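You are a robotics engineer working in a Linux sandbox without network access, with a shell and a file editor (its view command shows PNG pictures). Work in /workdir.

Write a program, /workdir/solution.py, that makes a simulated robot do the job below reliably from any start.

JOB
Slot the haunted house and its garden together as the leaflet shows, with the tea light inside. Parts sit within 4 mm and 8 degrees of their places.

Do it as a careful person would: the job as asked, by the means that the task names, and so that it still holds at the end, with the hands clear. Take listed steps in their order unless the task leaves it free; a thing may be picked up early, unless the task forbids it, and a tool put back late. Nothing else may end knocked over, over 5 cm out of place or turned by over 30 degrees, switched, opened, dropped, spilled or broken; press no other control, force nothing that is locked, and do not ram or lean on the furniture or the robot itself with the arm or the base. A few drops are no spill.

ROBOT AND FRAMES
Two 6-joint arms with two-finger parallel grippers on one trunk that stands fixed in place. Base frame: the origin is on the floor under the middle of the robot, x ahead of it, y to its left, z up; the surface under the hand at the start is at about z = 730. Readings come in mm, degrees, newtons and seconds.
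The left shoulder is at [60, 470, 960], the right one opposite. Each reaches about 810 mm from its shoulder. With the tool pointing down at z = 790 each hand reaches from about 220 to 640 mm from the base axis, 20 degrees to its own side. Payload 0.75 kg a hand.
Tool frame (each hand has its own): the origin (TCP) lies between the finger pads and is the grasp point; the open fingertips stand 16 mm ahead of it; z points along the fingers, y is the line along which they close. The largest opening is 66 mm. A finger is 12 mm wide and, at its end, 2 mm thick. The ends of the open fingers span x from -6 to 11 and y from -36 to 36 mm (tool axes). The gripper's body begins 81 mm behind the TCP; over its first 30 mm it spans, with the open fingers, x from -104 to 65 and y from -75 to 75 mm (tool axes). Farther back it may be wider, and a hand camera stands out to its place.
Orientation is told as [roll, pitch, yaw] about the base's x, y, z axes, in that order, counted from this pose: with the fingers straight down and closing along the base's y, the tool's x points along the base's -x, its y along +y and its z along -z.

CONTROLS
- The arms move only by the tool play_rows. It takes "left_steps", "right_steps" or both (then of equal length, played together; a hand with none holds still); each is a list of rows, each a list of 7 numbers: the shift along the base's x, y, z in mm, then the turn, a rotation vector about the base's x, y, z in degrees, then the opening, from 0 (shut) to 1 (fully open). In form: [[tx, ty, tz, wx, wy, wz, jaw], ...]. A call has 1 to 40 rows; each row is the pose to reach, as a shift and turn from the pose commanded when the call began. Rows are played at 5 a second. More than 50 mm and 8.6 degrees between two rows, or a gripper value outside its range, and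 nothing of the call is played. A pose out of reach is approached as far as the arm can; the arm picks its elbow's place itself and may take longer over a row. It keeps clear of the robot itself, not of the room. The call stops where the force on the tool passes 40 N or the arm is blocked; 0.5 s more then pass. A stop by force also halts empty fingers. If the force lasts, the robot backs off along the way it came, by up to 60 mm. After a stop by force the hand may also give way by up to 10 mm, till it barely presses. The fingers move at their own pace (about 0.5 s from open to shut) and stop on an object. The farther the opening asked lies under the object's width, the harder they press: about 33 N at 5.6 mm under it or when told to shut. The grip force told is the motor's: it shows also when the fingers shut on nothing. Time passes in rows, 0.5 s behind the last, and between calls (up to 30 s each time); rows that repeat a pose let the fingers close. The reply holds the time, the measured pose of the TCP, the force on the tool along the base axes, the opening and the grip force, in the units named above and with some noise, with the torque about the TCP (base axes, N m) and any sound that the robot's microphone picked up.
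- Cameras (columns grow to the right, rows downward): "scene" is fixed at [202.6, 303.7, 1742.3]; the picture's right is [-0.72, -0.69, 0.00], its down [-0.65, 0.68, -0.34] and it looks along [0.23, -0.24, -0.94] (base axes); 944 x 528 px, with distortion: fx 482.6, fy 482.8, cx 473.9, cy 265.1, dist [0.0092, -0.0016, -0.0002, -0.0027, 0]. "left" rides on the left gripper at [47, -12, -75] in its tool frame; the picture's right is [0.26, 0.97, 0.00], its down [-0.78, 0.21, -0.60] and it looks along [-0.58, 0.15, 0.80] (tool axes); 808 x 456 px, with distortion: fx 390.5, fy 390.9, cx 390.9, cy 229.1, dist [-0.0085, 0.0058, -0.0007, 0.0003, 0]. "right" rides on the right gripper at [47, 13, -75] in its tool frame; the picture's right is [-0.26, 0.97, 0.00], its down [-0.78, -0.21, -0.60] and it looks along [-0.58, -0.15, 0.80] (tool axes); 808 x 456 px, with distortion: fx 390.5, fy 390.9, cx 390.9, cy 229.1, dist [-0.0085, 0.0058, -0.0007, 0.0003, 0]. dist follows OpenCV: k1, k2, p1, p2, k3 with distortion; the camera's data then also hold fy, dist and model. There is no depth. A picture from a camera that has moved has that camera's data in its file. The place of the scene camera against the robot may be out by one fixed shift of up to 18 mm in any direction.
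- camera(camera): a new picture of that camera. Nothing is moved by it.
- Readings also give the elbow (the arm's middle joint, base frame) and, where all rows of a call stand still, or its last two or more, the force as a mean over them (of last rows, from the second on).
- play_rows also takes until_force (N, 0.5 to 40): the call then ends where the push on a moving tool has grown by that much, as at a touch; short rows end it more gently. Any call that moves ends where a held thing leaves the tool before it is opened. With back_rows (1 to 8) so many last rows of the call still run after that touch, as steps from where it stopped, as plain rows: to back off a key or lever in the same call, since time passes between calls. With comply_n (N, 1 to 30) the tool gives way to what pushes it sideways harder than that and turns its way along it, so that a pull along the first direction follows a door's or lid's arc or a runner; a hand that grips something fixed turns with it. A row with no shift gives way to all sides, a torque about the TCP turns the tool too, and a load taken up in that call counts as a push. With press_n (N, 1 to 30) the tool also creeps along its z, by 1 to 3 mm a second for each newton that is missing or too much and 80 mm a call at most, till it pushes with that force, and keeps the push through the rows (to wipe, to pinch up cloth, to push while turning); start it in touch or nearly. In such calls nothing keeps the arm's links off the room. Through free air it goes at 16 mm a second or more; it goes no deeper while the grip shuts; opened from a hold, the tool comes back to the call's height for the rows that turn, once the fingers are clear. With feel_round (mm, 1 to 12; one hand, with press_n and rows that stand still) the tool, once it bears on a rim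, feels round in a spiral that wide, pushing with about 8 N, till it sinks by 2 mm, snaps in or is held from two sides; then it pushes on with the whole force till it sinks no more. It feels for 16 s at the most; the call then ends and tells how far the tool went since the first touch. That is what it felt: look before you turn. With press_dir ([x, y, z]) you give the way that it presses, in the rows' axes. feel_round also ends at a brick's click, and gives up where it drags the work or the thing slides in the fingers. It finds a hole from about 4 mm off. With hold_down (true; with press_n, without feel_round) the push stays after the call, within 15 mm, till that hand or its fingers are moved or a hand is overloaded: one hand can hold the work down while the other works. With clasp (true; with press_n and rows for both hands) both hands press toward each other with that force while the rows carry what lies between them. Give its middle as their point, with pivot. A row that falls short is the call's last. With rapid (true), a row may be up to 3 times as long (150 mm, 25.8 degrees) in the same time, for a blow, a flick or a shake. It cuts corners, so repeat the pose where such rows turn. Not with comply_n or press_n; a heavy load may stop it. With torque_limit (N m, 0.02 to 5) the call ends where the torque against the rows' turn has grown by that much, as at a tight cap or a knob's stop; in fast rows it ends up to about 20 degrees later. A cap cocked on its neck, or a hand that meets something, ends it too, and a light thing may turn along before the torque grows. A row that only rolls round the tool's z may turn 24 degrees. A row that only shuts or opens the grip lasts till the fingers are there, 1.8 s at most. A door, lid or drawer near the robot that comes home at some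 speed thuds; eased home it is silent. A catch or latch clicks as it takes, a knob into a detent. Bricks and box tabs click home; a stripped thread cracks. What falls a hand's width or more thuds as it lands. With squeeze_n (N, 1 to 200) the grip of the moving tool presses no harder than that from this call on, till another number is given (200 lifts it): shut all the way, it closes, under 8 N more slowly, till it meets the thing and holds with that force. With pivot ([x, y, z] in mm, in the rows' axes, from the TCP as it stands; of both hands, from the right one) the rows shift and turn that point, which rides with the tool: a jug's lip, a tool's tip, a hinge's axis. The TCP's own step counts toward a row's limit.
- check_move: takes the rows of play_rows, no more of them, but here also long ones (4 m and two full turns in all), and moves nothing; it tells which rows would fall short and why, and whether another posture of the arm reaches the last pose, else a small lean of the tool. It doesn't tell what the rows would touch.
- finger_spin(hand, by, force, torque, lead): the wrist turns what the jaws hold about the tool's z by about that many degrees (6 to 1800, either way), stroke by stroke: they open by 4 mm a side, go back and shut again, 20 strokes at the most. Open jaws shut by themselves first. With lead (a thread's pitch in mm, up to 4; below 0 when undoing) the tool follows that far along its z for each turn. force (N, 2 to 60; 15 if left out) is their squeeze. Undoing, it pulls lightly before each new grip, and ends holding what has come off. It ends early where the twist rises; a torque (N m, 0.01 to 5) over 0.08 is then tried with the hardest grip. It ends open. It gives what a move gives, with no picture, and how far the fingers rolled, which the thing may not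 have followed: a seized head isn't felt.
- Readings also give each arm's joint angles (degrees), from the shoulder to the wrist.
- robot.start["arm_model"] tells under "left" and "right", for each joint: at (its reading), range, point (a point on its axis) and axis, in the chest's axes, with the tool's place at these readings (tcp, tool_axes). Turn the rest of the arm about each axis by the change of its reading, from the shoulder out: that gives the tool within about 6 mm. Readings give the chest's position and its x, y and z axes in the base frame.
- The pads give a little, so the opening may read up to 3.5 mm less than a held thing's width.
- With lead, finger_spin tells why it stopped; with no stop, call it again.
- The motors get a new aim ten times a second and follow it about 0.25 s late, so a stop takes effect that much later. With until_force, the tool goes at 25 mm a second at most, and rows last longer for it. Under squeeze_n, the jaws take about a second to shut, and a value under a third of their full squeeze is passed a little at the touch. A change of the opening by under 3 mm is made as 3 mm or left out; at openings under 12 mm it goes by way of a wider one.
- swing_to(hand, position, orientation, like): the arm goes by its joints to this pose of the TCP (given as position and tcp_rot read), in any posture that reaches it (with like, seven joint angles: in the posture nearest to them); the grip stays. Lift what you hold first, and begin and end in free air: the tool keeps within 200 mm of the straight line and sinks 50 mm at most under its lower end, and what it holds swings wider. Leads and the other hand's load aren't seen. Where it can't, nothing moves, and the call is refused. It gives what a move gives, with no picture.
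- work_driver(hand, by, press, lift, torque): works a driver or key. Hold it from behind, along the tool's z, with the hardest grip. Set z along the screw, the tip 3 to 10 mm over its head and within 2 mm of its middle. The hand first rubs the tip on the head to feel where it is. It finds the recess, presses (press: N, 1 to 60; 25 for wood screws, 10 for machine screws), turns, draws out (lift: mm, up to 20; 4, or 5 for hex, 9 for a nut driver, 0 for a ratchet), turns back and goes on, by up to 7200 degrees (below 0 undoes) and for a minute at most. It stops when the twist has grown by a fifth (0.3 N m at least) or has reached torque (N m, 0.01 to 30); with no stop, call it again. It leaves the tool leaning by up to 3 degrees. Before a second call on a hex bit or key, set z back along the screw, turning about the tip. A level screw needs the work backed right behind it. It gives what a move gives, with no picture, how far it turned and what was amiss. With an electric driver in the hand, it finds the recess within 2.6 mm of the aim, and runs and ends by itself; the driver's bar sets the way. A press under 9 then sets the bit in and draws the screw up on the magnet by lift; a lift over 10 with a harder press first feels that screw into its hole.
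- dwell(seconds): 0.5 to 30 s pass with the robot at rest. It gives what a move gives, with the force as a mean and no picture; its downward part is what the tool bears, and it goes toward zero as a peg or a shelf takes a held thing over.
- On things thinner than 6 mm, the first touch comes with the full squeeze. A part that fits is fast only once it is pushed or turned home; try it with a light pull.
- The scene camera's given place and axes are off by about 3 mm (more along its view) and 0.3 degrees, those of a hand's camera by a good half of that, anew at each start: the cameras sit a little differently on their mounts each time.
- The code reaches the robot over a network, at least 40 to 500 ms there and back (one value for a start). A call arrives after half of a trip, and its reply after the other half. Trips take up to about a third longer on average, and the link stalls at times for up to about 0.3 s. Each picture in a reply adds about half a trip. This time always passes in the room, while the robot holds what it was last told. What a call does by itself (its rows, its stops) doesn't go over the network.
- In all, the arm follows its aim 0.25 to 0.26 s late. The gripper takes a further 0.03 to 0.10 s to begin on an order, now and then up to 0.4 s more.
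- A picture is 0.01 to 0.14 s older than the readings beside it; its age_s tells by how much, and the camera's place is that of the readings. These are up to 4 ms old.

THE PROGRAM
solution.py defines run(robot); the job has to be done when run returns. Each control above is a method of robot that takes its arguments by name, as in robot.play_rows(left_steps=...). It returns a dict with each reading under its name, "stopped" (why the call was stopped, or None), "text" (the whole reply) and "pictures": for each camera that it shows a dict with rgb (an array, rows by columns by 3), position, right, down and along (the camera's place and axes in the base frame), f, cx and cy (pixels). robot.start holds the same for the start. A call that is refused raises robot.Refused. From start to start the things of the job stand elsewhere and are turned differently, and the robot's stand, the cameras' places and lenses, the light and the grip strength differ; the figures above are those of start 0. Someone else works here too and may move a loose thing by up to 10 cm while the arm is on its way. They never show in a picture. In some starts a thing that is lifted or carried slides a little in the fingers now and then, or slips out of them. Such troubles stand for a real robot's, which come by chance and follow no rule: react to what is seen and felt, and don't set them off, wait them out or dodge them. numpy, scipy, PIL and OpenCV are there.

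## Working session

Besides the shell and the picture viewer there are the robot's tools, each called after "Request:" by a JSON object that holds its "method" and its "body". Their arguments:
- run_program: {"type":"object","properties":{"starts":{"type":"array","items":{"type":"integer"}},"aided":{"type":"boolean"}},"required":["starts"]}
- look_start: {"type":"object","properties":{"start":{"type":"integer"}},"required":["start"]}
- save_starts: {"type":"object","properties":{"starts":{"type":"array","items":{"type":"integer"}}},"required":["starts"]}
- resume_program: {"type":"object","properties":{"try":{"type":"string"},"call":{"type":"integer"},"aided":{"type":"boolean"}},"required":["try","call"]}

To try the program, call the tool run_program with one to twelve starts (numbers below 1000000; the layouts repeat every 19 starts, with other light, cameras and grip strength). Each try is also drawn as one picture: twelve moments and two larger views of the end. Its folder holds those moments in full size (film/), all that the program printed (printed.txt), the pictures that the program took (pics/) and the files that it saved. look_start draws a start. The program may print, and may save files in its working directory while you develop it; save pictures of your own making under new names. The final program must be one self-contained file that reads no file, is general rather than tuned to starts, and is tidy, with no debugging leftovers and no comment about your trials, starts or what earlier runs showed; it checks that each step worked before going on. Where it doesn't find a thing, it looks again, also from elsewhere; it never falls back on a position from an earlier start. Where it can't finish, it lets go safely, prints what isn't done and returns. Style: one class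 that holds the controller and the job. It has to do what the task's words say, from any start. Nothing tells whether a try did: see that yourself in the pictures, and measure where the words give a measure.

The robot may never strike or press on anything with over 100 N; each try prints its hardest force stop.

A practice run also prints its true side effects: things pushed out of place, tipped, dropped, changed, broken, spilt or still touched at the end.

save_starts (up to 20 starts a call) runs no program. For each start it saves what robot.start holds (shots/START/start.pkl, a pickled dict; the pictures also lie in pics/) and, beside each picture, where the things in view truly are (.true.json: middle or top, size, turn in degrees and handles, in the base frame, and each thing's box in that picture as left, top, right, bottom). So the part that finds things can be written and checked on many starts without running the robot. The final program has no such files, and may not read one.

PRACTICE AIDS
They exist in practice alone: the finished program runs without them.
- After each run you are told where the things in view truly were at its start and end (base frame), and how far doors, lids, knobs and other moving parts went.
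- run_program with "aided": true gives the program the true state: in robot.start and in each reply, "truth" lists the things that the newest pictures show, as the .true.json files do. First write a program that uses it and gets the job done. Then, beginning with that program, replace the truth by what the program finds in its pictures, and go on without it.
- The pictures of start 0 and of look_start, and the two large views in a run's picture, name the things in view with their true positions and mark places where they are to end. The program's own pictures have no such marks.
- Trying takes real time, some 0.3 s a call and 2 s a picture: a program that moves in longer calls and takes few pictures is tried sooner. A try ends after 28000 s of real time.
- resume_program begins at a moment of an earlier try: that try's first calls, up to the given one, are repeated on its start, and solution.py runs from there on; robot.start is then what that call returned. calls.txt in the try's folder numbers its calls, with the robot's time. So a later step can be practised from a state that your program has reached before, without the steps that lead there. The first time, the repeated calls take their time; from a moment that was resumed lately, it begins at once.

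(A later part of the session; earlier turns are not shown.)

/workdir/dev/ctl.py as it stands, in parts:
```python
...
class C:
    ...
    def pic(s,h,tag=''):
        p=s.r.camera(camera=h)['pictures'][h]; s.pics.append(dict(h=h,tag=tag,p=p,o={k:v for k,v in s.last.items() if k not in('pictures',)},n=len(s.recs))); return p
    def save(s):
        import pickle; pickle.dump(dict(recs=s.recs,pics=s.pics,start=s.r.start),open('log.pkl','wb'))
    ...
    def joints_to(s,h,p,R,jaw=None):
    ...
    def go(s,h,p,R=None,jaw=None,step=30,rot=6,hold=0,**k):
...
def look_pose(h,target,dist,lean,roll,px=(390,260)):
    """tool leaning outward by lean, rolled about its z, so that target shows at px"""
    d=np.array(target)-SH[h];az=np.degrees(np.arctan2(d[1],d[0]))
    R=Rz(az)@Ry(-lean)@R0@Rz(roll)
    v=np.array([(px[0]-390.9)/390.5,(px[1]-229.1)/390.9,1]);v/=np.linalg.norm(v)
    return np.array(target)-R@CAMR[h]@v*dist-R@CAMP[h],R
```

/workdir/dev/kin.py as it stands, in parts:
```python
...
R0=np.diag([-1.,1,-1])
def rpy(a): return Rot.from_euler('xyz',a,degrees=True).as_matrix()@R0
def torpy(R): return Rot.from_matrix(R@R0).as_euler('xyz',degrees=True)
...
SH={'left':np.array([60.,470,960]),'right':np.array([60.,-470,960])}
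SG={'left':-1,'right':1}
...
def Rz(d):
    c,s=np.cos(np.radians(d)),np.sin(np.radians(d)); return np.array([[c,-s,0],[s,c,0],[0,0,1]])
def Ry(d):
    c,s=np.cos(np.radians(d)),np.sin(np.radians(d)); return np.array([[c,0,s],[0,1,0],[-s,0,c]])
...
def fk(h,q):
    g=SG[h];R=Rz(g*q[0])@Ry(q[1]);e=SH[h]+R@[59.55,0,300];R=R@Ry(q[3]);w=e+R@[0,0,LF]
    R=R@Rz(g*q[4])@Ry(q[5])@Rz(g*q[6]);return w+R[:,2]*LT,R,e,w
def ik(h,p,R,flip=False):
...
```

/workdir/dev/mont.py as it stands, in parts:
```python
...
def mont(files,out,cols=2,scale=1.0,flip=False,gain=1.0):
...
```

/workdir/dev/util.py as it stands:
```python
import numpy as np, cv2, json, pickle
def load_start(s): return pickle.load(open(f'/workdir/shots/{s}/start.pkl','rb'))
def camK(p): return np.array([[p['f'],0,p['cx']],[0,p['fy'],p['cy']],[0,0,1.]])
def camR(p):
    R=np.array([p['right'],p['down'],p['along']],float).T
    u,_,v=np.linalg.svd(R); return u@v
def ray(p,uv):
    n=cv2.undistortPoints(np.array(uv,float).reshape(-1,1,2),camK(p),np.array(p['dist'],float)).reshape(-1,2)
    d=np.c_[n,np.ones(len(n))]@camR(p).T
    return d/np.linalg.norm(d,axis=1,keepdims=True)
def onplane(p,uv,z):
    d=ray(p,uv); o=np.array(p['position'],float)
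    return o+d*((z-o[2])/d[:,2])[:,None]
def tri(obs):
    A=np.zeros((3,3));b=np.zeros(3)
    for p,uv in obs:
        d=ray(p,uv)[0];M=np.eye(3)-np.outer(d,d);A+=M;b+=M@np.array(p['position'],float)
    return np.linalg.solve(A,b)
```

```bash
cd /workdir; mkdir -p src; cat > src/a_geom.py <<'E'
"""Slots a card haunted house and its garden together, as its leaflet shows.

Lengths are in mm and angles in degrees. Every thing, hand and camera is a
frame in one tree. Edge models of the things are fitted to the pictures of the
two hand cameras, which places both the things and the hands.
"""
import itertools

import cv2
import numpy as np
from scipy.spatial import ConvexHull, cKDTree
from scipy.spatial.transform import Rotation

# ----------------------------------------------------------------- geometry

X, Y, Z = np.eye(3)


def unit(vector):
    vector = np.asarray(vector, float)
    return vector / np.linalg.norm(vector, axis=-1, keepdims=True)


def shift(x=0.0, y=0.0, z=0.0):
    pose = np.eye(4)
    pose[:3, 3] = x, y, z
    return pose


def turn(axis, degrees):
    return moved(np.r_[0, 0, 0, np.asarray(axis) * degrees])


def moved(step):
    """The pose for a shift and a rotation vector."""
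    pose = shift(*step[:3])
    pose[:3, :3] = cv2.Rodrigues(np.radians(np.asarray(step[3:], float)))[0]
    return pose


def step_of(pose):
    """The shift and the rotation vector of a pose."""
    return np.r_[pose[:3, 3], Rotation.from_matrix(pose[:3, :3]).as_rotvec(degrees=True)]


def inverse(pose):
    back = np.eye(4)
    back[:3, :3] = pose[:3, :3].T
    back[:3, 3] = -pose[:3, :3].T @ pose[:3, 3]
    return back


def carry(pose, points):
    return np.asarray(points, float) @ pose[:3, :3].T + pose[:3, 3]


def from_axes(x, y, z, origin=(0, 0, 0)):
    left, _, right = np.linalg.svd(np.array([x, y, z], float).T)
    pose = shift(*origin)
    pose[:3, :3] = left @ right
    return pose


def heading(vector):
    return np.degrees(np.arctan2(vector[1], vector[0]))


def angle_between(a, b):
    return np.degrees(np.arccos(np.clip(unit(a) @ unit(b), -1, 1)))


def wrapped(degrees, period=360):
    return (degrees + period / 2) % period - period / 2


class_free = None
E
sed -i '/^class_free = None/d' src/a_geom.py
cat > dev/eng0.py <<'E'
import sys; sys.path.insert(0,'/workdir/src')
from a_geom import *
from types import SimpleNamespace as Record
UNKNOWN=(np.nan,)*3
def tone(rgb):
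    log=np.log(np.asarray(rgb,np.float32)+22)
    return log@np.array([[0.8,7,0],[0.8,-7,-7],[0.8,0,7]],np.float32)
def likeness(a,b):
    return np.nan_to_num(np.exp(-0.5*((a-b)**2).sum(-1)))
def normal_of(c): return unit(np.cross(c,np.roll(c,-1,0)).sum(0))
def sides(c): return zip(c,np.roll(c,-1,0))
def shape(faces,prints=(),spacing=2.5):
    """faces: (corners ccw from outside, colour[, breadth]); prints: (corners, colour, ground)"""
    rims={};plates=[];lines=[]
    for corners,colour,*breadth in faces:
        corners=np.array(corners,float);n=normal_of(corners)
        for a,b in sides(corners): rims[tuple(np.r_[a,b].round(2))]=(n,colour,breadth[0] if breadth else 1e3)
        if not breadth:
            along=unit(corners[1]-corners[0]);f=from_axes(along,np.cross(n,along),n,corners[0])
            plates.append((inverse(f),carry(inverse(f),corners)[:,:2].astype(np.float32)))
    for key,left in rims.items():
        back=key[3:]+key[:3]
        if back not in rims or key<back: lines.append((np.array(key[:3]),np.array(key[3:]),left,rims.get(back,(left[0],UNKNOWN,1e3))))
    for corners,colour,ground in prints:
        corners=np.array(corners,float);n=normal_of(corners)
        lines+=[(a,b,(n,colour,1e3),(n,ground,1e3)) for a,b in sides(corners)]
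    rows=[]
    for a,b,left,right in lines:
        length=np.linalg.norm(b-a);count=max(1,round(length/spacing))
        for k in range(count): rows.append(np.r_[a+(b-a)*(k+.5)/count,(b-a)/length,left[0],right[0],left[1],right[1],left[2],right[2]])
    rows=np.array(rows)
    return Record(points=rows[:,:3],along=rows[:,3:6],normals=rows[:,6:12].reshape(-1,2,3),tones=tone(rows[:,12:18].reshape(-1,2,3)),breadths=rows[:,18:],plates=plates)
def frame(name,parent=None,local=None,shape=None): 
    f=Frame();f.name=name;f.parent=parent;f.local=np.eye(4) if local is None else local;f.shape=shape;return f
class Frame: pass
def world(f): return f.local if f.parent is None else world(f.parent)@f.local
def lineage(f): return [] if f is None else [f]+lineage(f.parent)
def make_view(pic,parent,local,gain=1):
    v=frame('view',parent,local)
    v.K=np.array([[pic['f'],0,pic['cx']],[0,pic['fy'],pic['cy']],[0,0,1.]])
    v.rgb=cv2.GaussianBlur(cv2.undistort(pic['rgb'],v.K,np.array(pic['dist'],float)).astype(np.float32),(0,0),0.6)/np.float32(gain)
    v.tones=tone(v.rgb);v.hidden=np.zeros(v.rgb.shape[:2],bool)
    return v
def pixels(v,P):
    c=carry(inverse(world(v)),P);return c[:,:2]/np.maximum(c[:,2:],1e-3)*np.diag(v.K)[:2]+v.K[:2,2]
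def covered(eye,P,bodies,own):
    out=np.zeros(len(P),bool);dist=np.linalg.norm(P-eye,axis=1)
    for b in bodies:
        Ti=inverse(world(b));margin=-0.2 if b is own else 1.2
        for to_plate,outline in b.shape.plates:
            M=to_plate@Ti;e=carry(M,eye);p=carry(M,P)
            with np.errstate(all='ignore'): share=e[2]/(e[2]-p[:,2])
            hit=e[:2]+share[:,None]*(p[:,:2]-e[:2])
            maybe=~out&(share>0)&((1-share)*dist>0.6)&(hit>outline.min(0)-margin).all(1)&(hit<outline.max(0)+margin).all(1)
            for i in np.flatnonzero(maybe): out[i]=cv2.pointPolygonTest(outline,(hit[i,0],hit[i,1]),True)>-margin
    return out
def expected(v,b,bodies,border=4):
    s=b.shape;T=world(b);eye=world(v)[:3,3];P=carry(T,s.points);uv=pixels(v,P)
    to_eye=carry(inverse(T),eye)-s.points;dist=np.linalg.norm(to_eye,axis=1)
    facing=(s.normals*(to_eye/dist[:,None])[:,None]).sum(2)
    wide=(facing>0.06)&(facing*s.breadths*v.K[0,0]/dist[:,None]>2.2)
    tones=np.where(wide[...,None],s.tones,np.nan)
    d=pixels(v,carry(T,s.points+s.along))-uv;stretch=np.linalg.norm(d,axis=1)
    H,W=v.hidden.shape
    keep=~np.isnan(tones).all((1,2))&(likeness(tones[:,0],tones[:,1])<0.7)&(stretch*dist/v.K[0,0]>0.25)&((uv>border)&(uv<(W-border,H-border))).all(1)&((P-eye)@world(v)[:3,2]>20)
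    i=np.flatnonzero(keep);i=i[~v.hidden[uv[i,1].astype(int),uv[i,0].astype(int)]];i=i[~covered(eye,P[i],bodies,b)]
    return Record(view=v,body=b,points=s.points[i],uv=uv[i],across=np.c_[-d[i,1],d[i,0]]/stretch[i,None],tones=tones[i],weight=np.minimum(1,stretch[i]))
def sample(img,uv): 
    uv=uv.astype(np.float32);return cv2.remap(img,uv[...,0],uv[...,1],cv2.INTER_LINEAR,borderMode=cv2.BORDER_REPLICATE)
def contrast(tones,before,after):
    known=(~np.isnan(tones[...,0])).sum(-1)
    return (likeness(before,tones[...,0,:])-likeness(after,tones[...,0,:])+likeness(after,tones[...,1,:])-likeness(before,tones[...,1,:]))/known
def match(e,reach):
    if not len(e.uv): e.found=e.uv;e.good=np.zeros(0,bool);return e
    s=np.arange(-reach-1.5,reach+1.6,0.5);line=e.uv[:,None]+e.across[:,None]*s[:,None]
    rgb=sample(e.view.rgb,line);t=tone(rgb)
    fit=contrast(e.tones[:,None],t[:,:-6],t[:,6:]);slope=np.linalg.norm(rgb[:,4:-2]-rgb[:,2:-4],axis=2);s=s[3:-3]
    peak=np.zeros_like(fit,bool);peak[:,1:-1]=(slope[:,1:-1]>=slope[:,:-2])&(slope[:,1:-1]>slope[:,2:])&(slope[:,1:-1]>3)
    score=np.where(peak,fit,0);k=np.clip((score*(1-0.3*(s/reach)**2)).argmax(1),1,len(s)-2);r=np.arange(len(k))
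    a,b,c=slope[r,k-1],slope[r,k],slope[r,k+1]
    e.found=e.uv+e.across*(s[k]+np.clip(0.25*(a-c)/(a-2*b+c-1e-6),-.5,.5))[:,None];e.good=score[r,k]>0.15;return e
def best_shift(es,reach,limit=350):
    v=es[0].view;uv,ac,tn=(np.concatenate([getattr(e,k) for e in es]) for k in('uv','across','tones'))
    if len(uv)<5: return np.zeros(2),0
    i=np.linspace(0,len(uv)-1,min(limit,len(uv))).astype(int);pad=reach+4;size=2*reach+1
    lo=np.maximum(uv.min(0)-pad,0).astype(int);hi=(uv.max(0)+pad+1).astype(int);roi=v.tones[lo[1]:hi[1],lo[0]:hi[0]];maps={}
    total=np.zeros((size,size),np.float32)
    for k in i:
        known=[j for j in(0,1) if not np.isnan(tn[k,j,0])]
        for j in known:
            key=tn[k,j].tobytes()
            if key not in maps: maps[key]=np.pad(cv2.GaussianBlur(likeness(roi,tn[k,j]),(0,0),1),pad,mode='edge')
            for sign in(1,-1):
                x,y=np.round(uv[k]-lo+pad-reach+ac[k]*2*sign*(2*j-1)).astype(int);total+=sign/len(known)*maps[key][y:y+size,x:x+size]
    y,x=np.unravel_index(total.argmax(),total.shape);return np.array([x,y])-reach,total.max()/len(i)
def fit(views,targets,bodies,free,search=0,reaches=(6,4,2.5,2),noise=1.0):
    """free: {frame: six spreads}"""
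    fr=list(free);start=[f.local.copy() for f in fr];prior=1/np.concatenate([free[f] for f in fr]).astype(float)**2
    for n,reach in enumerate(reaches):
        es=[]
        for v in views:
            seen=[expected(v,b,bodies) for b in targets]
            if n==0 and search:
                d,sc=best_shift(seen,search)
                for e in seen: e.uv=e.uv+d
            es+=[match(e,reach) for e in seen if len(e.uv)]
        for it in range(4):
            Hs=np.diag(prior);g=-prior*np.concatenate([step_of(inverse(a)@f.local) for a,f in zip(start,fr)])
            for e in es:
                C=world(e.view);P=carry(world(e.body),e.points);c=carry(inverse(C),P);uv=pixels(e.view,P)
                e.miss=((e.found-uv)*e.across).sum(1);a=e.across*np.diag(e.view.K)[:2]
                pull=np.c_[a,-(a*c[:,:2]).sum(1)/c[:,2]]/c[:,2:]@C[:3,:3].T
                J=np.zeros((len(P),6*len(fr)))
                for k,f in enumerate(fr):
                    sign=(f in lineage(e.body))-(f in lineage(e.view))
                    if sign:
                        F=world(f);l=pull@F[:3,:3];J[:,6*k:6*k+6]=sign*np.c_[l,np.radians(np.cross(carry(inverse(F),P),l))]
                scale=max(0.5,reach/4) if it or n or not search else search
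                w=e.good*e.weight/(1+(e.miss/scale)**2)/noise**2
                Hs+=J.T@(J*w[:,None]);g+=J.T@(w*e.miss)
            st=np.linalg.solve(Hs,g)
            for k,f in enumerate(fr): f.local=f.local@moved(st[6*k:6*k+6])
    sd=np.sqrt(np.diag(np.linalg.inv(Hs))).reshape(-1,6)
    return Record(edges=es,spread=dict(zip(fr,sd)),info=Hs-np.diag(prior),hits={(e.view,e.body):(int((e.good&(np.abs(e.miss)<1)).sum()),len(e.good)) for e in es})
def draw(v,es,k=2,gain=1.1):
    im=cv2.resize(np.clip(v.rgb*gain,0,255).astype(np.uint8),None,fx=k,fy=k,interpolation=cv2.INTER_CUBIC)[...,::-1].copy()
    for e in es:
        if e.view is not v: continue
        uv=pixels(v,carry(world(e.body),e.points));ok=e.good&(np.abs(e.miss)<1) if hasattr(e,'miss') else np.ones(len(uv),bool)
        for p,o in zip(uv,ok): cv2.circle(im,tuple(np.round(((p+.5)*k-.5)*8).astype(int)),6,(0,255,0) if o else (0,0,255),-1,cv2.LINE_AA,3)
    return im
def rectangle(u,v,w,h): return [(u-w/2,v-h/2),(u+w/2,v-h/2),(u+w/2,v+h/2),(u-w/2,v+h/2)]
def oval(u,v,a,b,n=20): 
    k=1+(np.pi/n)**2/2;return [(u+a*k*np.cos(t),v+b*k*np.sin(t)) for t in np.arange(n)*2*np.pi/n]
def level(o,z): return [(u,v,z) for u,v in o]
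def prism(o,z0,z1,top,side,breadth=()):
    return [(level(o,z1),top),(level(o[::-1],z0),top)]+[([(*a,z0),(*b,z0),(*b,z1),(*a,z1)],side,*breadth) for a,b in sides(o)]
GREEN=(118,162,113);RIM=(225,210,188);SLOT=(45,38,30);EARTH=(152,112,78);STONE=(203,184,164);BOARD=(95,85,68)
SLOTS=[(-39,4,19),(9,4,19),(-39,72,19),(9,72,19),(98,52,29),(-118,-38,26),(-62,-38,15),(56,-38,21),(116,-38,21),(-95,-82,51),(80,-82,51)]
def garden():
    pr=[(level(rectangle(-15,38,84,68),0),EARTH,GREEN),(level(rectangle(-116,50,40.5,40.5),0),RIM,GREEN),(level(rectangle(-116,50,37,37),0),(80,68,55),RIM)]
    for u,v,l in SLOTS: pr+=[(level(rectangle(u,v,l,3.6),0),SLOT,RIM),(level(rectangle(u,v,l+3.4,7.1),0),RIM,GREEN)]
    pr+=[(level(oval(-19+8*(k%2),-10-16*k,15,6.5),0),STONE,GREEN) for k in range(6)]
    return shape([(level(rectangle(0,0,300,200),0),GREEN)],pr)
E
cat > dev/cal0.py <<'E'
import sys,pickle,time; sys.path.insert(0,'/workdir/dev')
from eng0 import *
import kin,mont
np.set_printoptions(suppress=True,precision=2,linewidth=200)
L=pickle.load(open('runs/007_start3/log.pkl','rb'))
base=frame('base',None,shift(485,45,751)@turn(Z,-90),garden())
ims=[]
for i,P in enumerate(L['pics']):
    if P['tag']=='rack': continue
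    p=P['p'];h=P['h'];o=P['o'];C=from_axes(p['right'],p['down'],p['along'],p['position'])
    T=shift(*o[h+'_position']);T[:3,:3]=kin.rpy(o[h+'_tcp_rot'])
    hand=frame('hand',None,T.copy());v=make_view(p,hand,inverse(T)@C,0.88 if h=='left' else 1.)
    t=time.time();r=fit([v],[base],[base],{hand:[15]*3+[5]*3},search=45,reaches=(12,8,5,3,2))
    print(i,h,np.array(o[h+'_joint angles'])[[0,1,3,4,5,6]],'tool',step_of(inverse(T)@hand.local),'w',hand.local[:3,3]-T[:3,3],step_of(hand.local@inverse(T))[3:],list(r.hits.values()),round(time.time()-t,2))
    ims.append(draw(v,r.edges,1))
mont.mont([ims[i] for i in(1,3,5,9,11,14)],'pics/m.png',2,1)
E
python3 dev/cal0.py
```

```text
0 left [ 46.8  51.1  28.2  -2.   72.6 162.3] tool [-0.79  3.44  0.67  0.75 -0.15  1.97] w [-3.04 -1.14 -1.54] [ 1.08 -1.18 -1.38] [(1204, 1398)] 0.21
1 left [ 45.7  34.2  77.4  -2.6  31.5 167.7] tool [-1.18  4.05  0.42  0.44  0.01  2.29] w [-3.58 -1.51 -1.69] [ 1.15 -1.28 -1.58] [(1037, 1273)] 0.16
2 left [ 54.2  34.1  87.6 -19.4  21.5 145.5] tool [ 0.71  3.71  0.21  0.39 -0.14  2.39] w [-3.22 -0.29 -1.98] [ 1.08 -1.38 -1.67] [(984, 1127)] 0.13
3 left [60.4 36.9 71.6 -7.6 52.9 99.2] tool [ 0.67  1.19  1.28  0.25 -0.88  2.13] w [-0.85  0.25 -1.65] [ 0.81 -1.32 -1.73] [(1064, 1367)] 0.18
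4 left [58.5 38.  63.5 -0.2 78.4 53.6] tool [-0.88  0.13  1.68 -0.45 -1.07  1.79] w [ 0.9   0.06 -1.67] [ 0.36 -1.1  -1.79] [(1034, 1398)] 0.17
5 left [48.7 38.7 61.4  1.1 90.1  3.7] tool [-2.25  0.13  1.22 -1.02 -0.48  1.53] w [ 1.5  -1.33 -1.6 ] [ 0.18 -0.86 -1.68] [(1117, 1391)] 0.18
6 left [ 33.1  22.8  96.1   3.7  53.8 -63.9] tool [-2.    0.78  0.32 -0.61  0.31  2.01] w [ 0.62 -2.08 -0.04] [ 0.41 -0.86 -1.89] [(1234, 1398)] 0.2
7 left [  27.5   27.7   94.3   16.7   32.7 -129.6] tool [-2.49  1.09  0.07  0.04  0.29  2.16] w [-1.45 -2.29  0.28] [ 0.86 -0.93 -1.78] [(1126, 1370)] 0.22
8 left [  29.2   28.3   96.7   29.6   20.4 -160.5] tool [-2.9   1.7   0.18  0.13  0.18  2.23] w [-2.3  -2.46 -0.11] [ 1.11 -1.09 -1.62] [(1145, 1381)] 0.23
9 left [  29.2   28.3   96.7   29.6   20.4 -160.6] tool [-3.19  1.33 -0.17  0.1   0.19  2.29] w [-2.75 -2.1  -0.12] [ 1.1  -1.13 -1.67] [(463, 1380)] 0.19
10 left [  29.2   28.4   96.9   30.9   20.1 -161.9] tool [-2.9   1.61 -0.02  0.12  0.15  2.23] w [-2.4  -2.29  0.01] [ 1.09 -1.08 -1.63] [(633, 1380)] 0.16
16 right [ 50.9  47.4  51.2  -1.7  43.6 166.2] tool [ 0.12 -1.5   1.97 -0.74  0.49 -3.48] w [-0.48  1.69 -1.75] [-1.18 -2.39  2.4 ] [(1114, 1301)] 0.23
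17 right [ 58.5  47.3  64.4 -11.7  31.5 136.4] tool [ 1.89 -0.7   1.89 -0.84  0.09 -3.68] w [-0.57  2.36 -1.32] [-1.08 -2.39  2.71] [(890, 1052)] 0.19
18 right [63.9 54.3 39.9 -5.8 66.7 95.1] tool [ 1.14  2.28  3.29 -0.63 -0.77 -3.34] w [ 0.82  3.29 -2.42] [-0.57 -1.8   2.93] [(967, 1373)] 0.18
19 right [ 40.2  35.1  76.    3.   61.9 -61.4] tool [-2.92  1.21  2.24  0.87  0.4  -3.2 ] w [-1.57  2.91 -2.02] [-0.43 -1.29  3.05] [(1218, 1398)] 0.19
20 right [  35.2   39.2   73.8   11.9   40.6 -122.8] tool [-2.29 -0.19  1.74  0.2   0.87 -3.43] w [-1.39  1.95 -1.61] [-1.18 -2.04  2.64] [(1074, 1381)] 0.2
21 right [  42.5   43.9   56.5    6.3   42.2 -170.4] tool [-1.19 -1.59  2.1  -0.47  0.74 -3.41] w [-0.9   1.86 -2.01] [-1.3  -2.35  2.27] [(1061, 1364)] 0.22
22 right [  36.9   40.7   77.6   19.6   27.5 -148.6] tool [-2.21 -0.15  1.52 -0.14  0.85 -3.48] w [-1.49  1.36 -1.78] [-1.45 -2.33  2.31] [(1118, 1374)] 0.29
23 right [  36.9   40.7   77.6   19.1   27.4 -148.1] tool [-2.32 -0.11  1.34 -0.12  0.84 -3.46] w [-1.65  1.27 -1.69] [-1.43 -2.31  2.31] [(480, 1375)] 0.28
24 right [  36.9   40.6   77.6   18.7   27.4 -147.6] tool [-2.25 -0.34  1.41 -0.1   0.86 -3.51] w [-1.54  1.49 -1.61] [-1.45 -2.34  2.34] [(611, 1376)] 0.28
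```

View /workdir/pics/m.png

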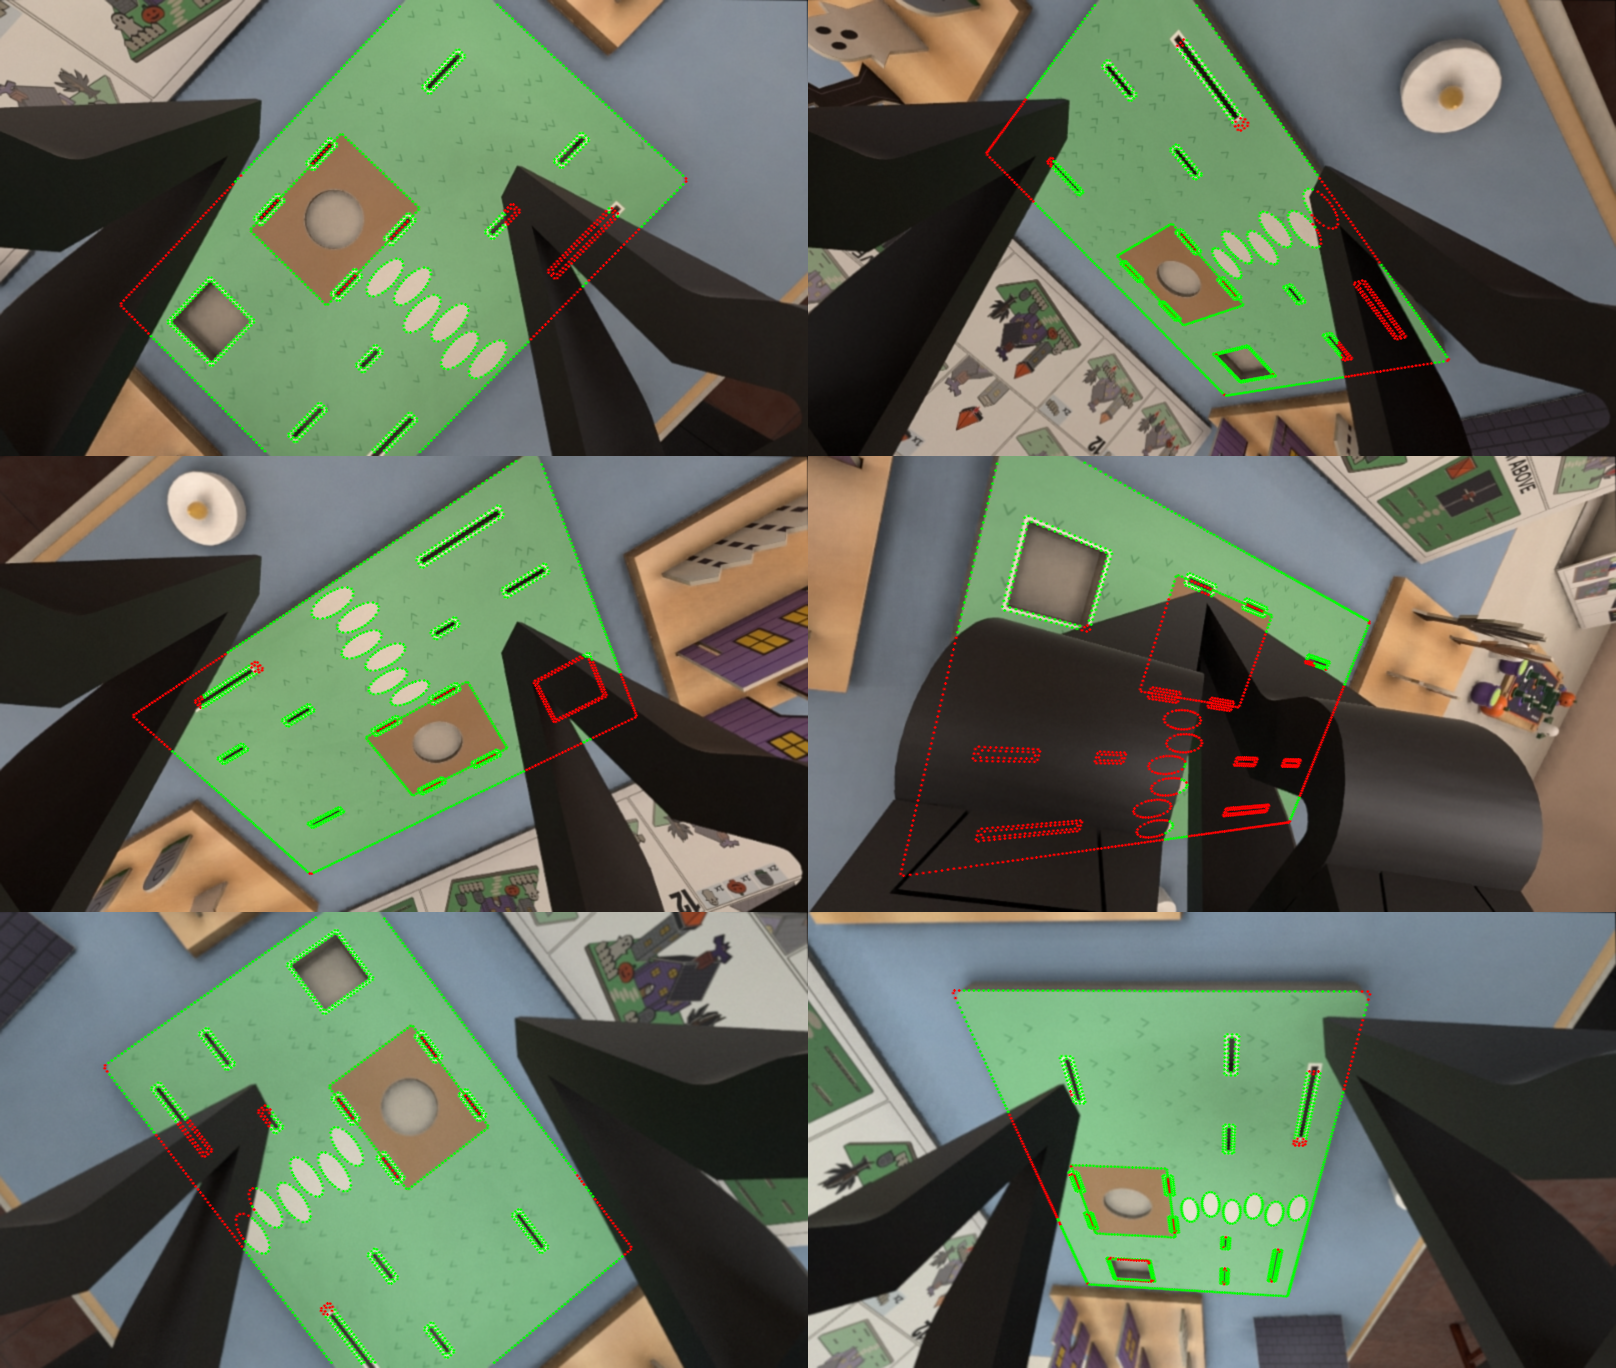

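```bash
cd /workdir; sed -i 's/(80,-82,51)/(84,-82,51)/' dev/eng0.py; cat > solution.py <<'E'
import sys; sys.path.insert(0,'/workdir/dev')
from ctl import *
def run(robot):
  c=C(robot); c.verbose=False
  rng=np.random.default_rng(1)
  try:
    def swing(h,p,R):
        o=robot.swing_to(hand=h,position=[float(v) for v in p],orientation=[float(v) for v in torpy(R)]); c.cmd[h]=[np.array(p,float),R]; c.last=o; c.log(h,o); c.recs[-1]['swing']=1
        print('swing',p,torpy(R),o[h+'_position'],o[h+'_tcp_rot'],o['clock'])
    for h in('left','right'): swing(h,[380,-SG[h]*250,1000],rpy([0,0,0]))
    for post in ([10,5,0,100,0,75,0],[35,45,0,55,15,60,-60],[30,28,0,95,-25,30,120],[15,38,0,50,20,85,70],[50,25,0,85,-10,55,140]):
        q={h:np.array(post,float) for h in('left','right')}
        for k in range(9):
            rows={};new={}
            for h in q:
                if k: q[h]=np.array(post)+np.array([1,1.6,0,1.2,2,2,2])*rng.choice([-1,1],7)*rng.uniform(.7,1.3,7)
                q0=ik(h,*c.cmd[h]);n=2 if k else 22;p0,Rc=c.cmd[h];r=[]
                for i in list(range(1,n+1))+[n]*(k%2):
                    a,b,_,_=fk(h,q0+(q[h]-q0)*i/n);r.append([float(v) for v in(*(a-p0),*Rot.from_matrix(b@Rc.T).as_rotvec(degrees=True),1)])
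                rows[h+'_steps']=r;new[h]=[a,b]
            o=robot.play_rows(**rows);c.cmd.update(new);c.last=o
            if 'reach' in o['text'] or o['stopped']: print(o['text'])
            for h in q: c.log(h,o)
  finally: c.save()
E
```

```text
(no output)
```

Request:
{"method": "run_program", "body": {"starts": [3,22,1]}}

```text
start 3: the program ran to its end; ended at 71 s after 47 calls; force stops 0; side effects: none; picture: runs/008_start3/film.png
truly, at the start (base frame, mm): garden base middle [485.0, 45.0, 745.0], turned -90.0 degrees; door wall middle [615.0, 280.0, 804.0], turned -90.0 degrees; window wall middle [615.0, 407.0, 804.0], turned -90.0 degrees; side wall middle [550.0, 280.0, 772.0], turned -90.0 degrees; side wall middle [550.0, 407.0, 772.0], turned -90.0 degrees; black tree middle [615.0, -190.0, 797.0], turned -90.0 degrees; brown tree middle [616.0, -305.0, 792.0], turned -90.0 degrees; card ghost middle [550.0, -190.0, 775.0], turned -90.0 degrees; card pumpkin middle [490.0, -315.0, 767.0], turned -90.0 degrees; gravestone middle [490.0, -170.0, 768.0], turned -90.0 degrees; gravestone middle [490.0, -240.0, 768.0], turned -90.0 degrees; fence middle [490.0, 280.0, 763.0], turned -90.0 degrees; fence middle [490.0, 407.0, 763.0], turned -90.0 degrees; card bat middle [550.0, -290.0, 763.0], turned -90.0 degrees; tea light middle [316.0, 29.0, 756.0], turned -157.0 degrees; roof middle [354.0, 316.0, 781.0], turned 103.0 degrees
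truly, at the end (base frame, mm): garden base middle [485.0, 45.0, 745.0], turned -90.0 degrees; door wall middle [615.0, 280.0, 804.0], turned -90.0 degrees; window wall middle [615.0, 407.0, 804.0], turned -90.0 degrees; side wall middle [550.0, 280.0, 772.0], turned -90.0 degrees; side wall middle [550.0, 407.0, 772.0], turned -90.0 degrees; black tree middle [615.0, -190.0, 797.0], turned -90.0 degrees; brown tree middle [616.0, -305.0, 792.0], turned -90.0 degrees; card ghost middle [550.0, -190.0, 775.0], turned -90.0 degrees; card pumpkin middle [490.0, -315.0, 767.0], turned -90.0 degrees; gravestone middle [490.0, -170.0, 768.0], turned -90.0 degrees; gravestone middle [490.0, -240.0, 768.0], turned -90.0 degrees; fence middle [490.0, 280.0, 763.0], turned -90.0 degrees; fence middle [490.0, 407.0, 763.0], turned -90.0 degrees; card bat middle [550.0, -290.0, 763.0], turned -90.0 degrees; tea light middle [316.0, 29.0, 756.0], turned -157.0 degrees; roof middle [354.0, 316.0, 781.0], turned 103.0 degrees
swing [380, 250, 1000] [0. 0. 0.] [380.5, 249.9, 989.4] [0.9, 1.3, 0.0] 1.1
swing [380, -250, 1000] [0. 0. 0.] [380.3, -249.8, 989.6] [-0.9, 1.4, 0.0] 2.2

start 22: the program ran to its end; ended at 89 s after 47 calls; force stops 0; side effects: none; picture: runs/008_start22/film.png
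truly, at the start (base frame, mm): garden base middle [485.0, 45.0, 745.0], turned -90.0 degrees; door wall middle [615.0, 280.0, 804.0], turned -90.0 degrees; window wall middle [615.0, 407.0, 804.0], turned -90.0 degrees; side wall middle [550.0, 280.0, 772.0], turned -90.0 degrees; side wall middle [550.0, 407.0, 772.0], turned -90.0 degrees; black tree middle [615.0, -190.0, 797.0], turned -90.0 degrees; brown tree middle [616.0, -305.0, 792.0], turned -90.0 degrees; card ghost middle [550.0, -190.0, 775.0], turned -90.0 degrees; card pumpkin middle [490.0, -315.0, 767.0], turned -90.0 degrees; gravestone middle [490.0, -170.0, 768.0], turned -90.0 degrees; gravestone middle [490.0, -240.0, 768.0], turned -90.0 degrees; fence middle [490.0, 280.0, 763.0], turned -90.0 degrees; fence middle [490.0, 407.0, 763.0], turned -90.0 degrees; card bat middle [550.0, -290.0, 763.0], turned -90.0 degrees; tea light middle [316.0, 29.0, 756.0], turned -157.0 degrees; roof middle [354.0, 316.0, 781.0], turned 103.0 degrees
truly, at the end (base frame, mm): garden base middle [485.0, 45.0, 745.0], turned -90.0 degrees; door wall middle [615.0, 280.0, 804.0], turned -90.0 degrees; window wall middle [615.0, 407.0, 804.0], turned -90.0 degrees; side wall middle [550.0, 280.0, 772.0], turned -90.0 degrees; side wall middle [550.0, 407.0, 772.0], turned -90.0 degrees; black tree middle [615.0, -190.0, 797.0], turned -90.0 degrees; brown tree middle [616.0, -305.0, 792.0], turned -90.0 degrees; card ghost middle [550.0, -190.0, 775.0], turned -90.0 degrees; card pumpkin middle [490.0, -315.0, 767.0], turned -90.0 degrees; gravestone middle [490.0, -170.0, 768.0], turned -90.0 degrees; gravestone middle [490.0, -240.0, 768.0], turned -90.0 degrees; fence middle [490.0, 280.0, 763.0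], turned -90.0 degrees; fence middle [490.0, 407.0, 763.0], turned -90.0 degrees; card bat middle [550.0, -290.0, 763.0], turned -90.0 degrees; tea light middle [316.0, 29.0, 756.0], turned -157.0 degrees; roof middle [354.0, 316.0, 781.0], turned 103.0 degrees
swing [380, 250, 1000] [0. 0. 0.] [379.2, 250.1, 999.1] [0.1, 0.2, 0.1] 1.3
swing [380, -250, 1000] [0. 0. 0.] [379.8, -249.5, 989.7] [-1.1, 1.5, -0.2] 3.9

start 1: the program ran to its end; ended at 73 s after 47 calls; force stops 0; side effects: none; picture: runs/008_start1/film.png
truly, at the start (base frame, mm): garden base middle [430.0, 42.0, 745.0], turned -90.0 degrees; door wall middle [560.0, 277.0, 804.0], turned -90.0 degrees; window wall middle [560.0, 404.0, 804.0], turned -90.0 degrees; side wall middle [495.0, 277.0, 772.0], turned -90.0 degrees; side wall middle [495.0, 404.0, 772.0], turned -90.0 degrees; black tree middle [559.0, -193.0, 797.0], turned -90.0 degrees; brown tree middle [560.0, -308.0, 792.0], turned -90.0 degrees; card ghost middle [494.0, -193.0, 775.0], turned -90.0 degrees; card pumpkin middle [434.0, -318.0, 767.0], turned -90.0 degrees; gravestone middle [434.0, -173.0, 768.0], turned -90.0 degrees; gravestone middle [434.0, -243.0, 768.0], turned -90.0 degrees; fence middle [435.0, 277.0, 763.0], turned -90.0 degrees; fence middle [435.0, 404.0, 763.0], turned -90.0 degrees; card bat middle [494.0, -293.0, 763.0], turned -90.0 degrees; tea light middle [281.0, -13.0, 756.0], turned 29.0 degrees; roof middle [306.0, 295.0, 781.0], turned -64.0 degrees
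truly, at the end (base frame, mm): garden base middle [430.0, 42.0, 745.0], turned -90.0 degrees; door wall middle [560.0, 277.0, 804.0], turned -90.0 degrees; window wall middle [560.0, 404.0, 804.0], turned -90.0 degrees; side wall middle [495.0, 277.0, 772.0], turned -90.0 degrees; side wall middle [495.0, 404.0, 772.0], turned -90.0 degrees; black tree middle [559.0, -193.0, 797.0], turned -90.0 degrees; brown tree middle [560.0, -308.0, 792.0], turned -90.0 degrees; card ghost middle [494.0, -193.0, 775.0], turned -90.0 degrees; card pumpkin middle [434.0, -318.0, 767.0], turned -90.0 degrees; gravestone middle [434.0, -173.0, 768.0], turned -90.0 degrees; gravestone middle [434.0, -243.0, 768.0], turned -90.0 degrees; fence middle [435.0, 277.0, 763.0], turned -90.0 degrees; fence middle [435.0, 404.0, 763.0], turned -90.0 degrees; card bat middle [494.0, -293.0, 763.0], turned -90.0 degrees; tea light middle [281.0, -13.0, 756.0], turned 29.0 degrees; roof middle [306.0, 295.0, 781.0], turned -64.0 degrees
swing [380, 250, 1000] [0. 0. 0.] [379.9, 249.3, 990.1] [0.9, 1.4, 0.1] 1.1
swing [380, -250, 1000] [0. 0. 0.] [380.3, -249.7, 989.5] [-1.1, 1.3, -0.3] 2.4
```

```bash
cd /workdir; ls -l --time-style=full-iso runs/008_start*/{solution.py,log.pkl} | awk '{print $7,$9}'; cat > dev/fric.py <<'E'
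import sys,pickle; sys.path.insert(0,'/workdir/dev')
from ctl import *
K=[0,1,3,4,5,6]
def grav(h,q):
    p,R,e,w=fk(h,q);g=SG[h];a=Rz(g*q[0]);pitch=a[:,1];f=(w-e)/LF
    ax5=f*g;ax6=(a@Ry(q[1]+q[3])@Rz(g*q[4]))[:,1];ax7=R[:,2]*g
    m=[(0.8,(SH[h]+e)/2+0.15*(e-SH[h])),(0.75,e+0.55*(w-e)),(0.75,w+R@[-20,0,95])]
    def tq(ax,o,ms): return sum(np.cross(c-o,[0,0,-9.81*k])@ax for k,c in ms)/1000
    return np.array([0,tq(pitch,SH[h],m),tq(pitch,e,m[1:]),tq(ax5,w,m[2:]),tq(ax6,w,m[2:]),tq(ax7,w,m[2:])])
if __name__=='__main__':
  for s in (3,22,1):
    L=pickle.load(open(f'runs/008_start{s}/log.pkl','rb'))
    for h in('left','right'):
        R=[r for r in L['recs'] if r['h']==h]
        qc=np.array([ik(h,r['cp'],r['cR']) for r in R]);qm=np.array([ik(h,r['o'][h+'_position'],rpy(r['o'][h+'_tcp_rot'])) for r in R])
        T=np.array([grav(h,q) for q in qm])[1:];e=(qm-qc)[1:,K];d=np.diff(qc,axis=0)[:,K];dm=np.diff(qm,axis=0)[:,K]
        out=[]
        for j in range(6):
            k=np.abs(d[:,j])>1.6;sg=np.sign(d[k,j]);A=np.c_[np.ones(k.sum()),T[k,j],-sg,-sg*np.abs(T[k,j])]
            x=np.linalg.lstsq(A,e[k,j],rcond=1e-6)[0];out.append(f'q{j+1} {x} sd{np.std(A@x-e[k,j]):.2f}')
        print(s,h,' '.join(out))
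        if s==3 and h=='left':
            for a,b,c in list(zip(e,np.sign(d),T))[:27]: print(a,b,c)
E
python3 dev/fric.py
```

```text
23:35:01.510404941 runs/008_start1/log.pkl
23:33:46.303278482 runs/008_start1/solution.py
23:35:14.542274657 runs/008_start22/log.pkl
23:33:50.259797555 runs/008_start22/solution.py
23:35:01.510404941 runs/008_start3/log.pkl
23:33:49.676924642 runs/008_start3/solution.py
3 left q1 [-0.01  0.    0.06  0.  ] sd0.09 q2 [0.12 0.14 0.16 0.1 ] sd0.16 q3 [-0.73  0.33  0.18  0.07] sd0.23 q4 [0.02 0.91 0.18 0.01] sd0.19 q5 [-0.17  1.33  0.3  -0.35] sd0.20 q6 [ 0.07 -2.14  0.31 -3.47] sd0.23
[0.11 1.42 0.13 0.01 0.05 0.5 ] [-1. -1.  1. -1. -1. -1.] [ 0.    5.24  3.41  0.    0.13 -0.  ]
[ 0.07  0.26  0.07  0.33  0.1  -0.34] [-1.  1.  1. -1. -1.  1.] [ 0.    5.25  3.38  0.02  0.13 -0.  ]
[ 0.12  1.58  1.16  0.23 -0.71  0.2 ] [-1. -1. -1. -1.  1. -1.] [ 0.    5.12  3.43  0.03  0.13 -0.01]
[-0.02  0.12  0.95 -0.06 -0.36  0.15] [ 1.  1. -1.  1.  1.  1.] [ 0.    5.28  3.39  0.03  0.1  -0.01]
[ 0.09  0.47 -0.34 -0.32  0.43  0.43] [-1.  1.  1.  1. -1. -1.] [ 0.    5.32  3.39 -0.02  0.14  0.  ]
[-0.22  0.92  0.66 -0.01  0.01 -0.11] [ 1. -1. -1. -1.  1.  1.] [ 0.    5.31  3.38 -0.02  0.1   0.  ]
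[ 0.15  1.32  0.11  0.06  0.29 -0.24] [-1. -1.  1.  1. -1.  1.] [ 0.    5.13  3.45 -0.02  0.16  0.01]
[ 0.13  1.51  0.62 -0.02  0.16  0.26] [-1. -1. -1. -1. -1. -1.] [ 0.    5.18  3.5   0.02  0.18 -0.01]
[-0.04 -0.08  0.15 -0.2  -0.23  0.06] [1. 1. 1. 1. 1. 1.] [ 0.    5.23  3.41 -0.03  0.14  0.01]
[-0.1   0.32  1.05 -0.31  0.15  0.32] [ 1.  1. -1.  1. -1. -1.] [ 0.    8.71  3.66 -0.26  0.28 -0.02]
[-0.06  1.83  0.52 -0.3  -0.19 -0.3 ] [ 1. -1.  1.  1.  1.  1.] [ 0.    8.69  3.63 -0.27  0.25 -0.01]
[-0.01 -0.1   0.93 -0.34 -0.34  0.18] [-1.  1. -1.  1. -1. -1.] [ 0.    8.7   3.6  -0.28  0.24 -0.01]
[-0.13  2.11  1.05  0.09 -0.2  -0.15] [ 1. -1. -1. -1.  1.  1.] [ 0.    8.67  3.61 -0.25  0.25 -0.02]
[-0.09  0.16  1.36 -0.46  0.05  0.39] [ 1.  1. -1.  1. -1. -1.] [ 0.    8.78  3.63 -0.28  0.25 -0.02]
[-0.03  2.42 -0.14  0.27  0.42 -0.05] [-1. -1.  1. -1. -1.  1.] [ 0.    8.76  3.66 -0.25  0.29 -0.03]
[ 0.34  0.4   0.65 -0.41 -0.08  0.09] [-1.  1. -1.  1.  1.  1.] [ 0.    8.83  3.69 -0.27  0.31 -0.02]
[ 0.01  0.59 -0.05 -0.05  0.03 -0.1 ] [ 1.  1.  1. -1.  1. -1.] [ 0.    8.79  3.64 -0.24  0.29 -0.02]
[-0.04  0.56  0.09 -0.25 -0.    0.25] [ 1.  1.  1.  1.  1. -1.] [ 0.    8.73  3.58 -0.25  0.23 -0.02]
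[ 0.18  2.08 -0.22  0.43  0.43 -0.21] [-1. -1.  1. -1. -1.  1.] [0.   7.09 3.09 0.24 0.18 0.07]
[ 0.07  0.31  0.74  0.33  0.1  -0.19] [-1.  1. -1.  1.  1. -1.] [0.   7.07 3.07 0.23 0.18 0.07]
[-0.02  0.35  0.69  0.7   0.48 -0.58] [ 1.  1. -1. -1. -1.  1.] [0.   7.14 3.12 0.24 0.2  0.08]
[ 0.35  0.43 -0.32 -0.35  0.48  0.4 ] [-1.  1.  1.  1. -1. -1.] [0.   7.07 3.04 0.22 0.2  0.07]
[-0.14  2.06  0.02  0.07 -0.1  -0.06] [ 1. -1. -1.  1.  1.  1.] [0.   6.94 3.08 0.23 0.18 0.07]
[0.06 0.33 0.67 0.3  0.44 0.18] [-1.  1. -1. -1. -1. -1.] [0.   7.11 3.12 0.24 0.19 0.08]
[-0.06  0.4   0.13  0.4   0.05 -0.4 ] [ 1. -1.  1.  1. -1. -1.] [0.   7.02 3.03 0.22 0.2  0.07]
[-0.15  1.76  0.46  0.18  0.18  0.02] [ 1. -1. -1. -1. -1.  1.] [0.   6.94 3.12 0.24 0.19 0.08]
[ 0.03  1.34  0.75  0.22 -0.13 -0.13] [-1.  1. -1.  1.  1. -1.] [0.   7.   3.17 0.24 0.21 0.07]
3 right q1 [0.01 0.   0.06 0.  ] sd0.12 q2 [0.53 0.08 0.46 0.05] sd0.14 q3 [-2.79  1.02  0.39 -0.04] sd0.17 q4 [-0.02  0.17  0.11  0.43] sd0.20 q5 [-0.18  0.55  0.45 -0.71] sd0.18 q6 [-0.04  2.17  0.24 -3.11] sd0.23
22 left q1 [0.01 0.   0.06 0.  ] sd0.10 q2 [0.5  0.09 0.67 0.03] sd0.14 q3 [-1.14  0.49  0.46 -0.01] sd0.27 q4 [-0.08  0.4   0.26 -0.37] sd0.19 q5 [-0.05  0.02  0.27 -0.  ] sd0.20 q6 [-0.02  2.8   0.22 -0.26] sd0.25
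22 right q1 [0.04 0.   0.07 0.  ] sd0.10 q2 [-0.14  0.16 -0.11  0.13] sd0.14 q3 [-0.08  0.19 -0.13  0.16] sd0.31 q4 [-0.01  0.09  0.23  0.39] sd0.17 q5 [-0.19  0.94  0.4  -0.57] sd0.21 q6 [-0.01  3.03  0.19  1.45] sd0.21
1 left q1 [0.02 0.   0.04 0.  ] sd0.09 q2 [-0.04  0.16  0.15  0.09] sd0.14 q3 [ 0.84 -0.09  1.29 -0.24] sd0.29 q4 [-0.03  0.6   0.31 -0.48] sd0.16 q5 [-0.23  1.46  0.37 -0.41] sd0.18 q6 [ 0.05  0.65  0.25 -1.49] sd0.19
1 right q1 [-0.02  0.    0.09  0.  ] sd0.12 q2 [0.29 0.12 0.27 0.08] sd0.19 q3 [-1.18  0.5   0.12  0.1 ] sd0.32 q4 [0.07 0.07 0.09 0.43] sd0.29 q5 [ 0.12 -1.04  0.19  0.68] sd0.21 q6 [-0.1   0.68  0.14  2.09] sd0.27
```

```bash
cd /workdir
python3 - <<'E'
import sys; sys.path.insert(0,'dev')
from util import *
p=load_start(3)['pictures']['scene'];k=944/630
print(onplane(p,[((1693-1260)*k,158*k)],750),onplane(p,[((1708-1260)*k,149*k)],735))
E
cat > solution.py <<'E'
import sys; sys.path.insert(0,'/workdir/dev')
from ctl import *
def run(robot):
  c=C(robot)
  try:
    for h in c.cmd: c.cmd[h][1]=R0
    for k in range(4):
        o=robot.dwell(seconds=0.5);p=robot.camera(camera='left')['pictures']['left'];print(o['left_position'],o['left_tcp_rot'],o['left_joint angles'],o['left_force'],p['position'],p['along'].tolist())
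    def look(h,t,dist,lean,roll,tag):
        p,R=look_pose(h,t,dist,lean,roll,px=(400,230));q=ik(h,p,R)
        if q is None or q[3]<20 or q[5]>124 or abs(q[6])>174 or p[2]<815: print('skip',p,q); return
        c.joints_to(h,p+[0,0,25],R);c.go(h,p); c.pic(h,tag)
    for a in ((210,30,-165),(210,0,90),(210,-10,0),(210,0,-90),(230,10,-40)): look('left',(354,316,785),*a,'roof')
    for a in ((170,30,-165),(170,-10,0)): look('left',(316,29,760),*a,'tea')
    c.joints_to('left',np.array([350,400,1050.]),R0)
    for a in ((260,30,165),(260,0,90),(240,-10,0),(260,0,-90),(260,10,40)): look('right',(335,-345,790),*a,'tower')
    c.joints_to('right',np.array([400,-150,1000.]),R0)
    R=Rz(50)@Ry(-72)@R0;p=np.array([450,0,880.])
    c.joints_to('right',p,R@Rz(-160))
    pl,Rl=look_pose('left',p-R[:,2]*55,290,40,165,px=(400,200));print(ik('left',pl,Rl));c.joints_to('left',pl,Rl)
    for jaw,rolls in((1,(-160,-120,-90,-45,0,45,90,135)),(0,(135,90,45,0,-45,-90,-120,-160))):
        for r in rolls:
            c.joints_to('right',p,R@Rz(r),jaw=jaw);c.pic('left',f'grip{jaw}')
  finally: c.save()
E
```

```text
[[ 346.04109478 -347.17603334  750.        ]] [[ 347.47895716 -433.99023697  735.        ]]
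```

```bash
cd /workdir; sed -i 's/(335,-345,790)/(345,-395,785)/' solution.py
```

```text
(no output)
```

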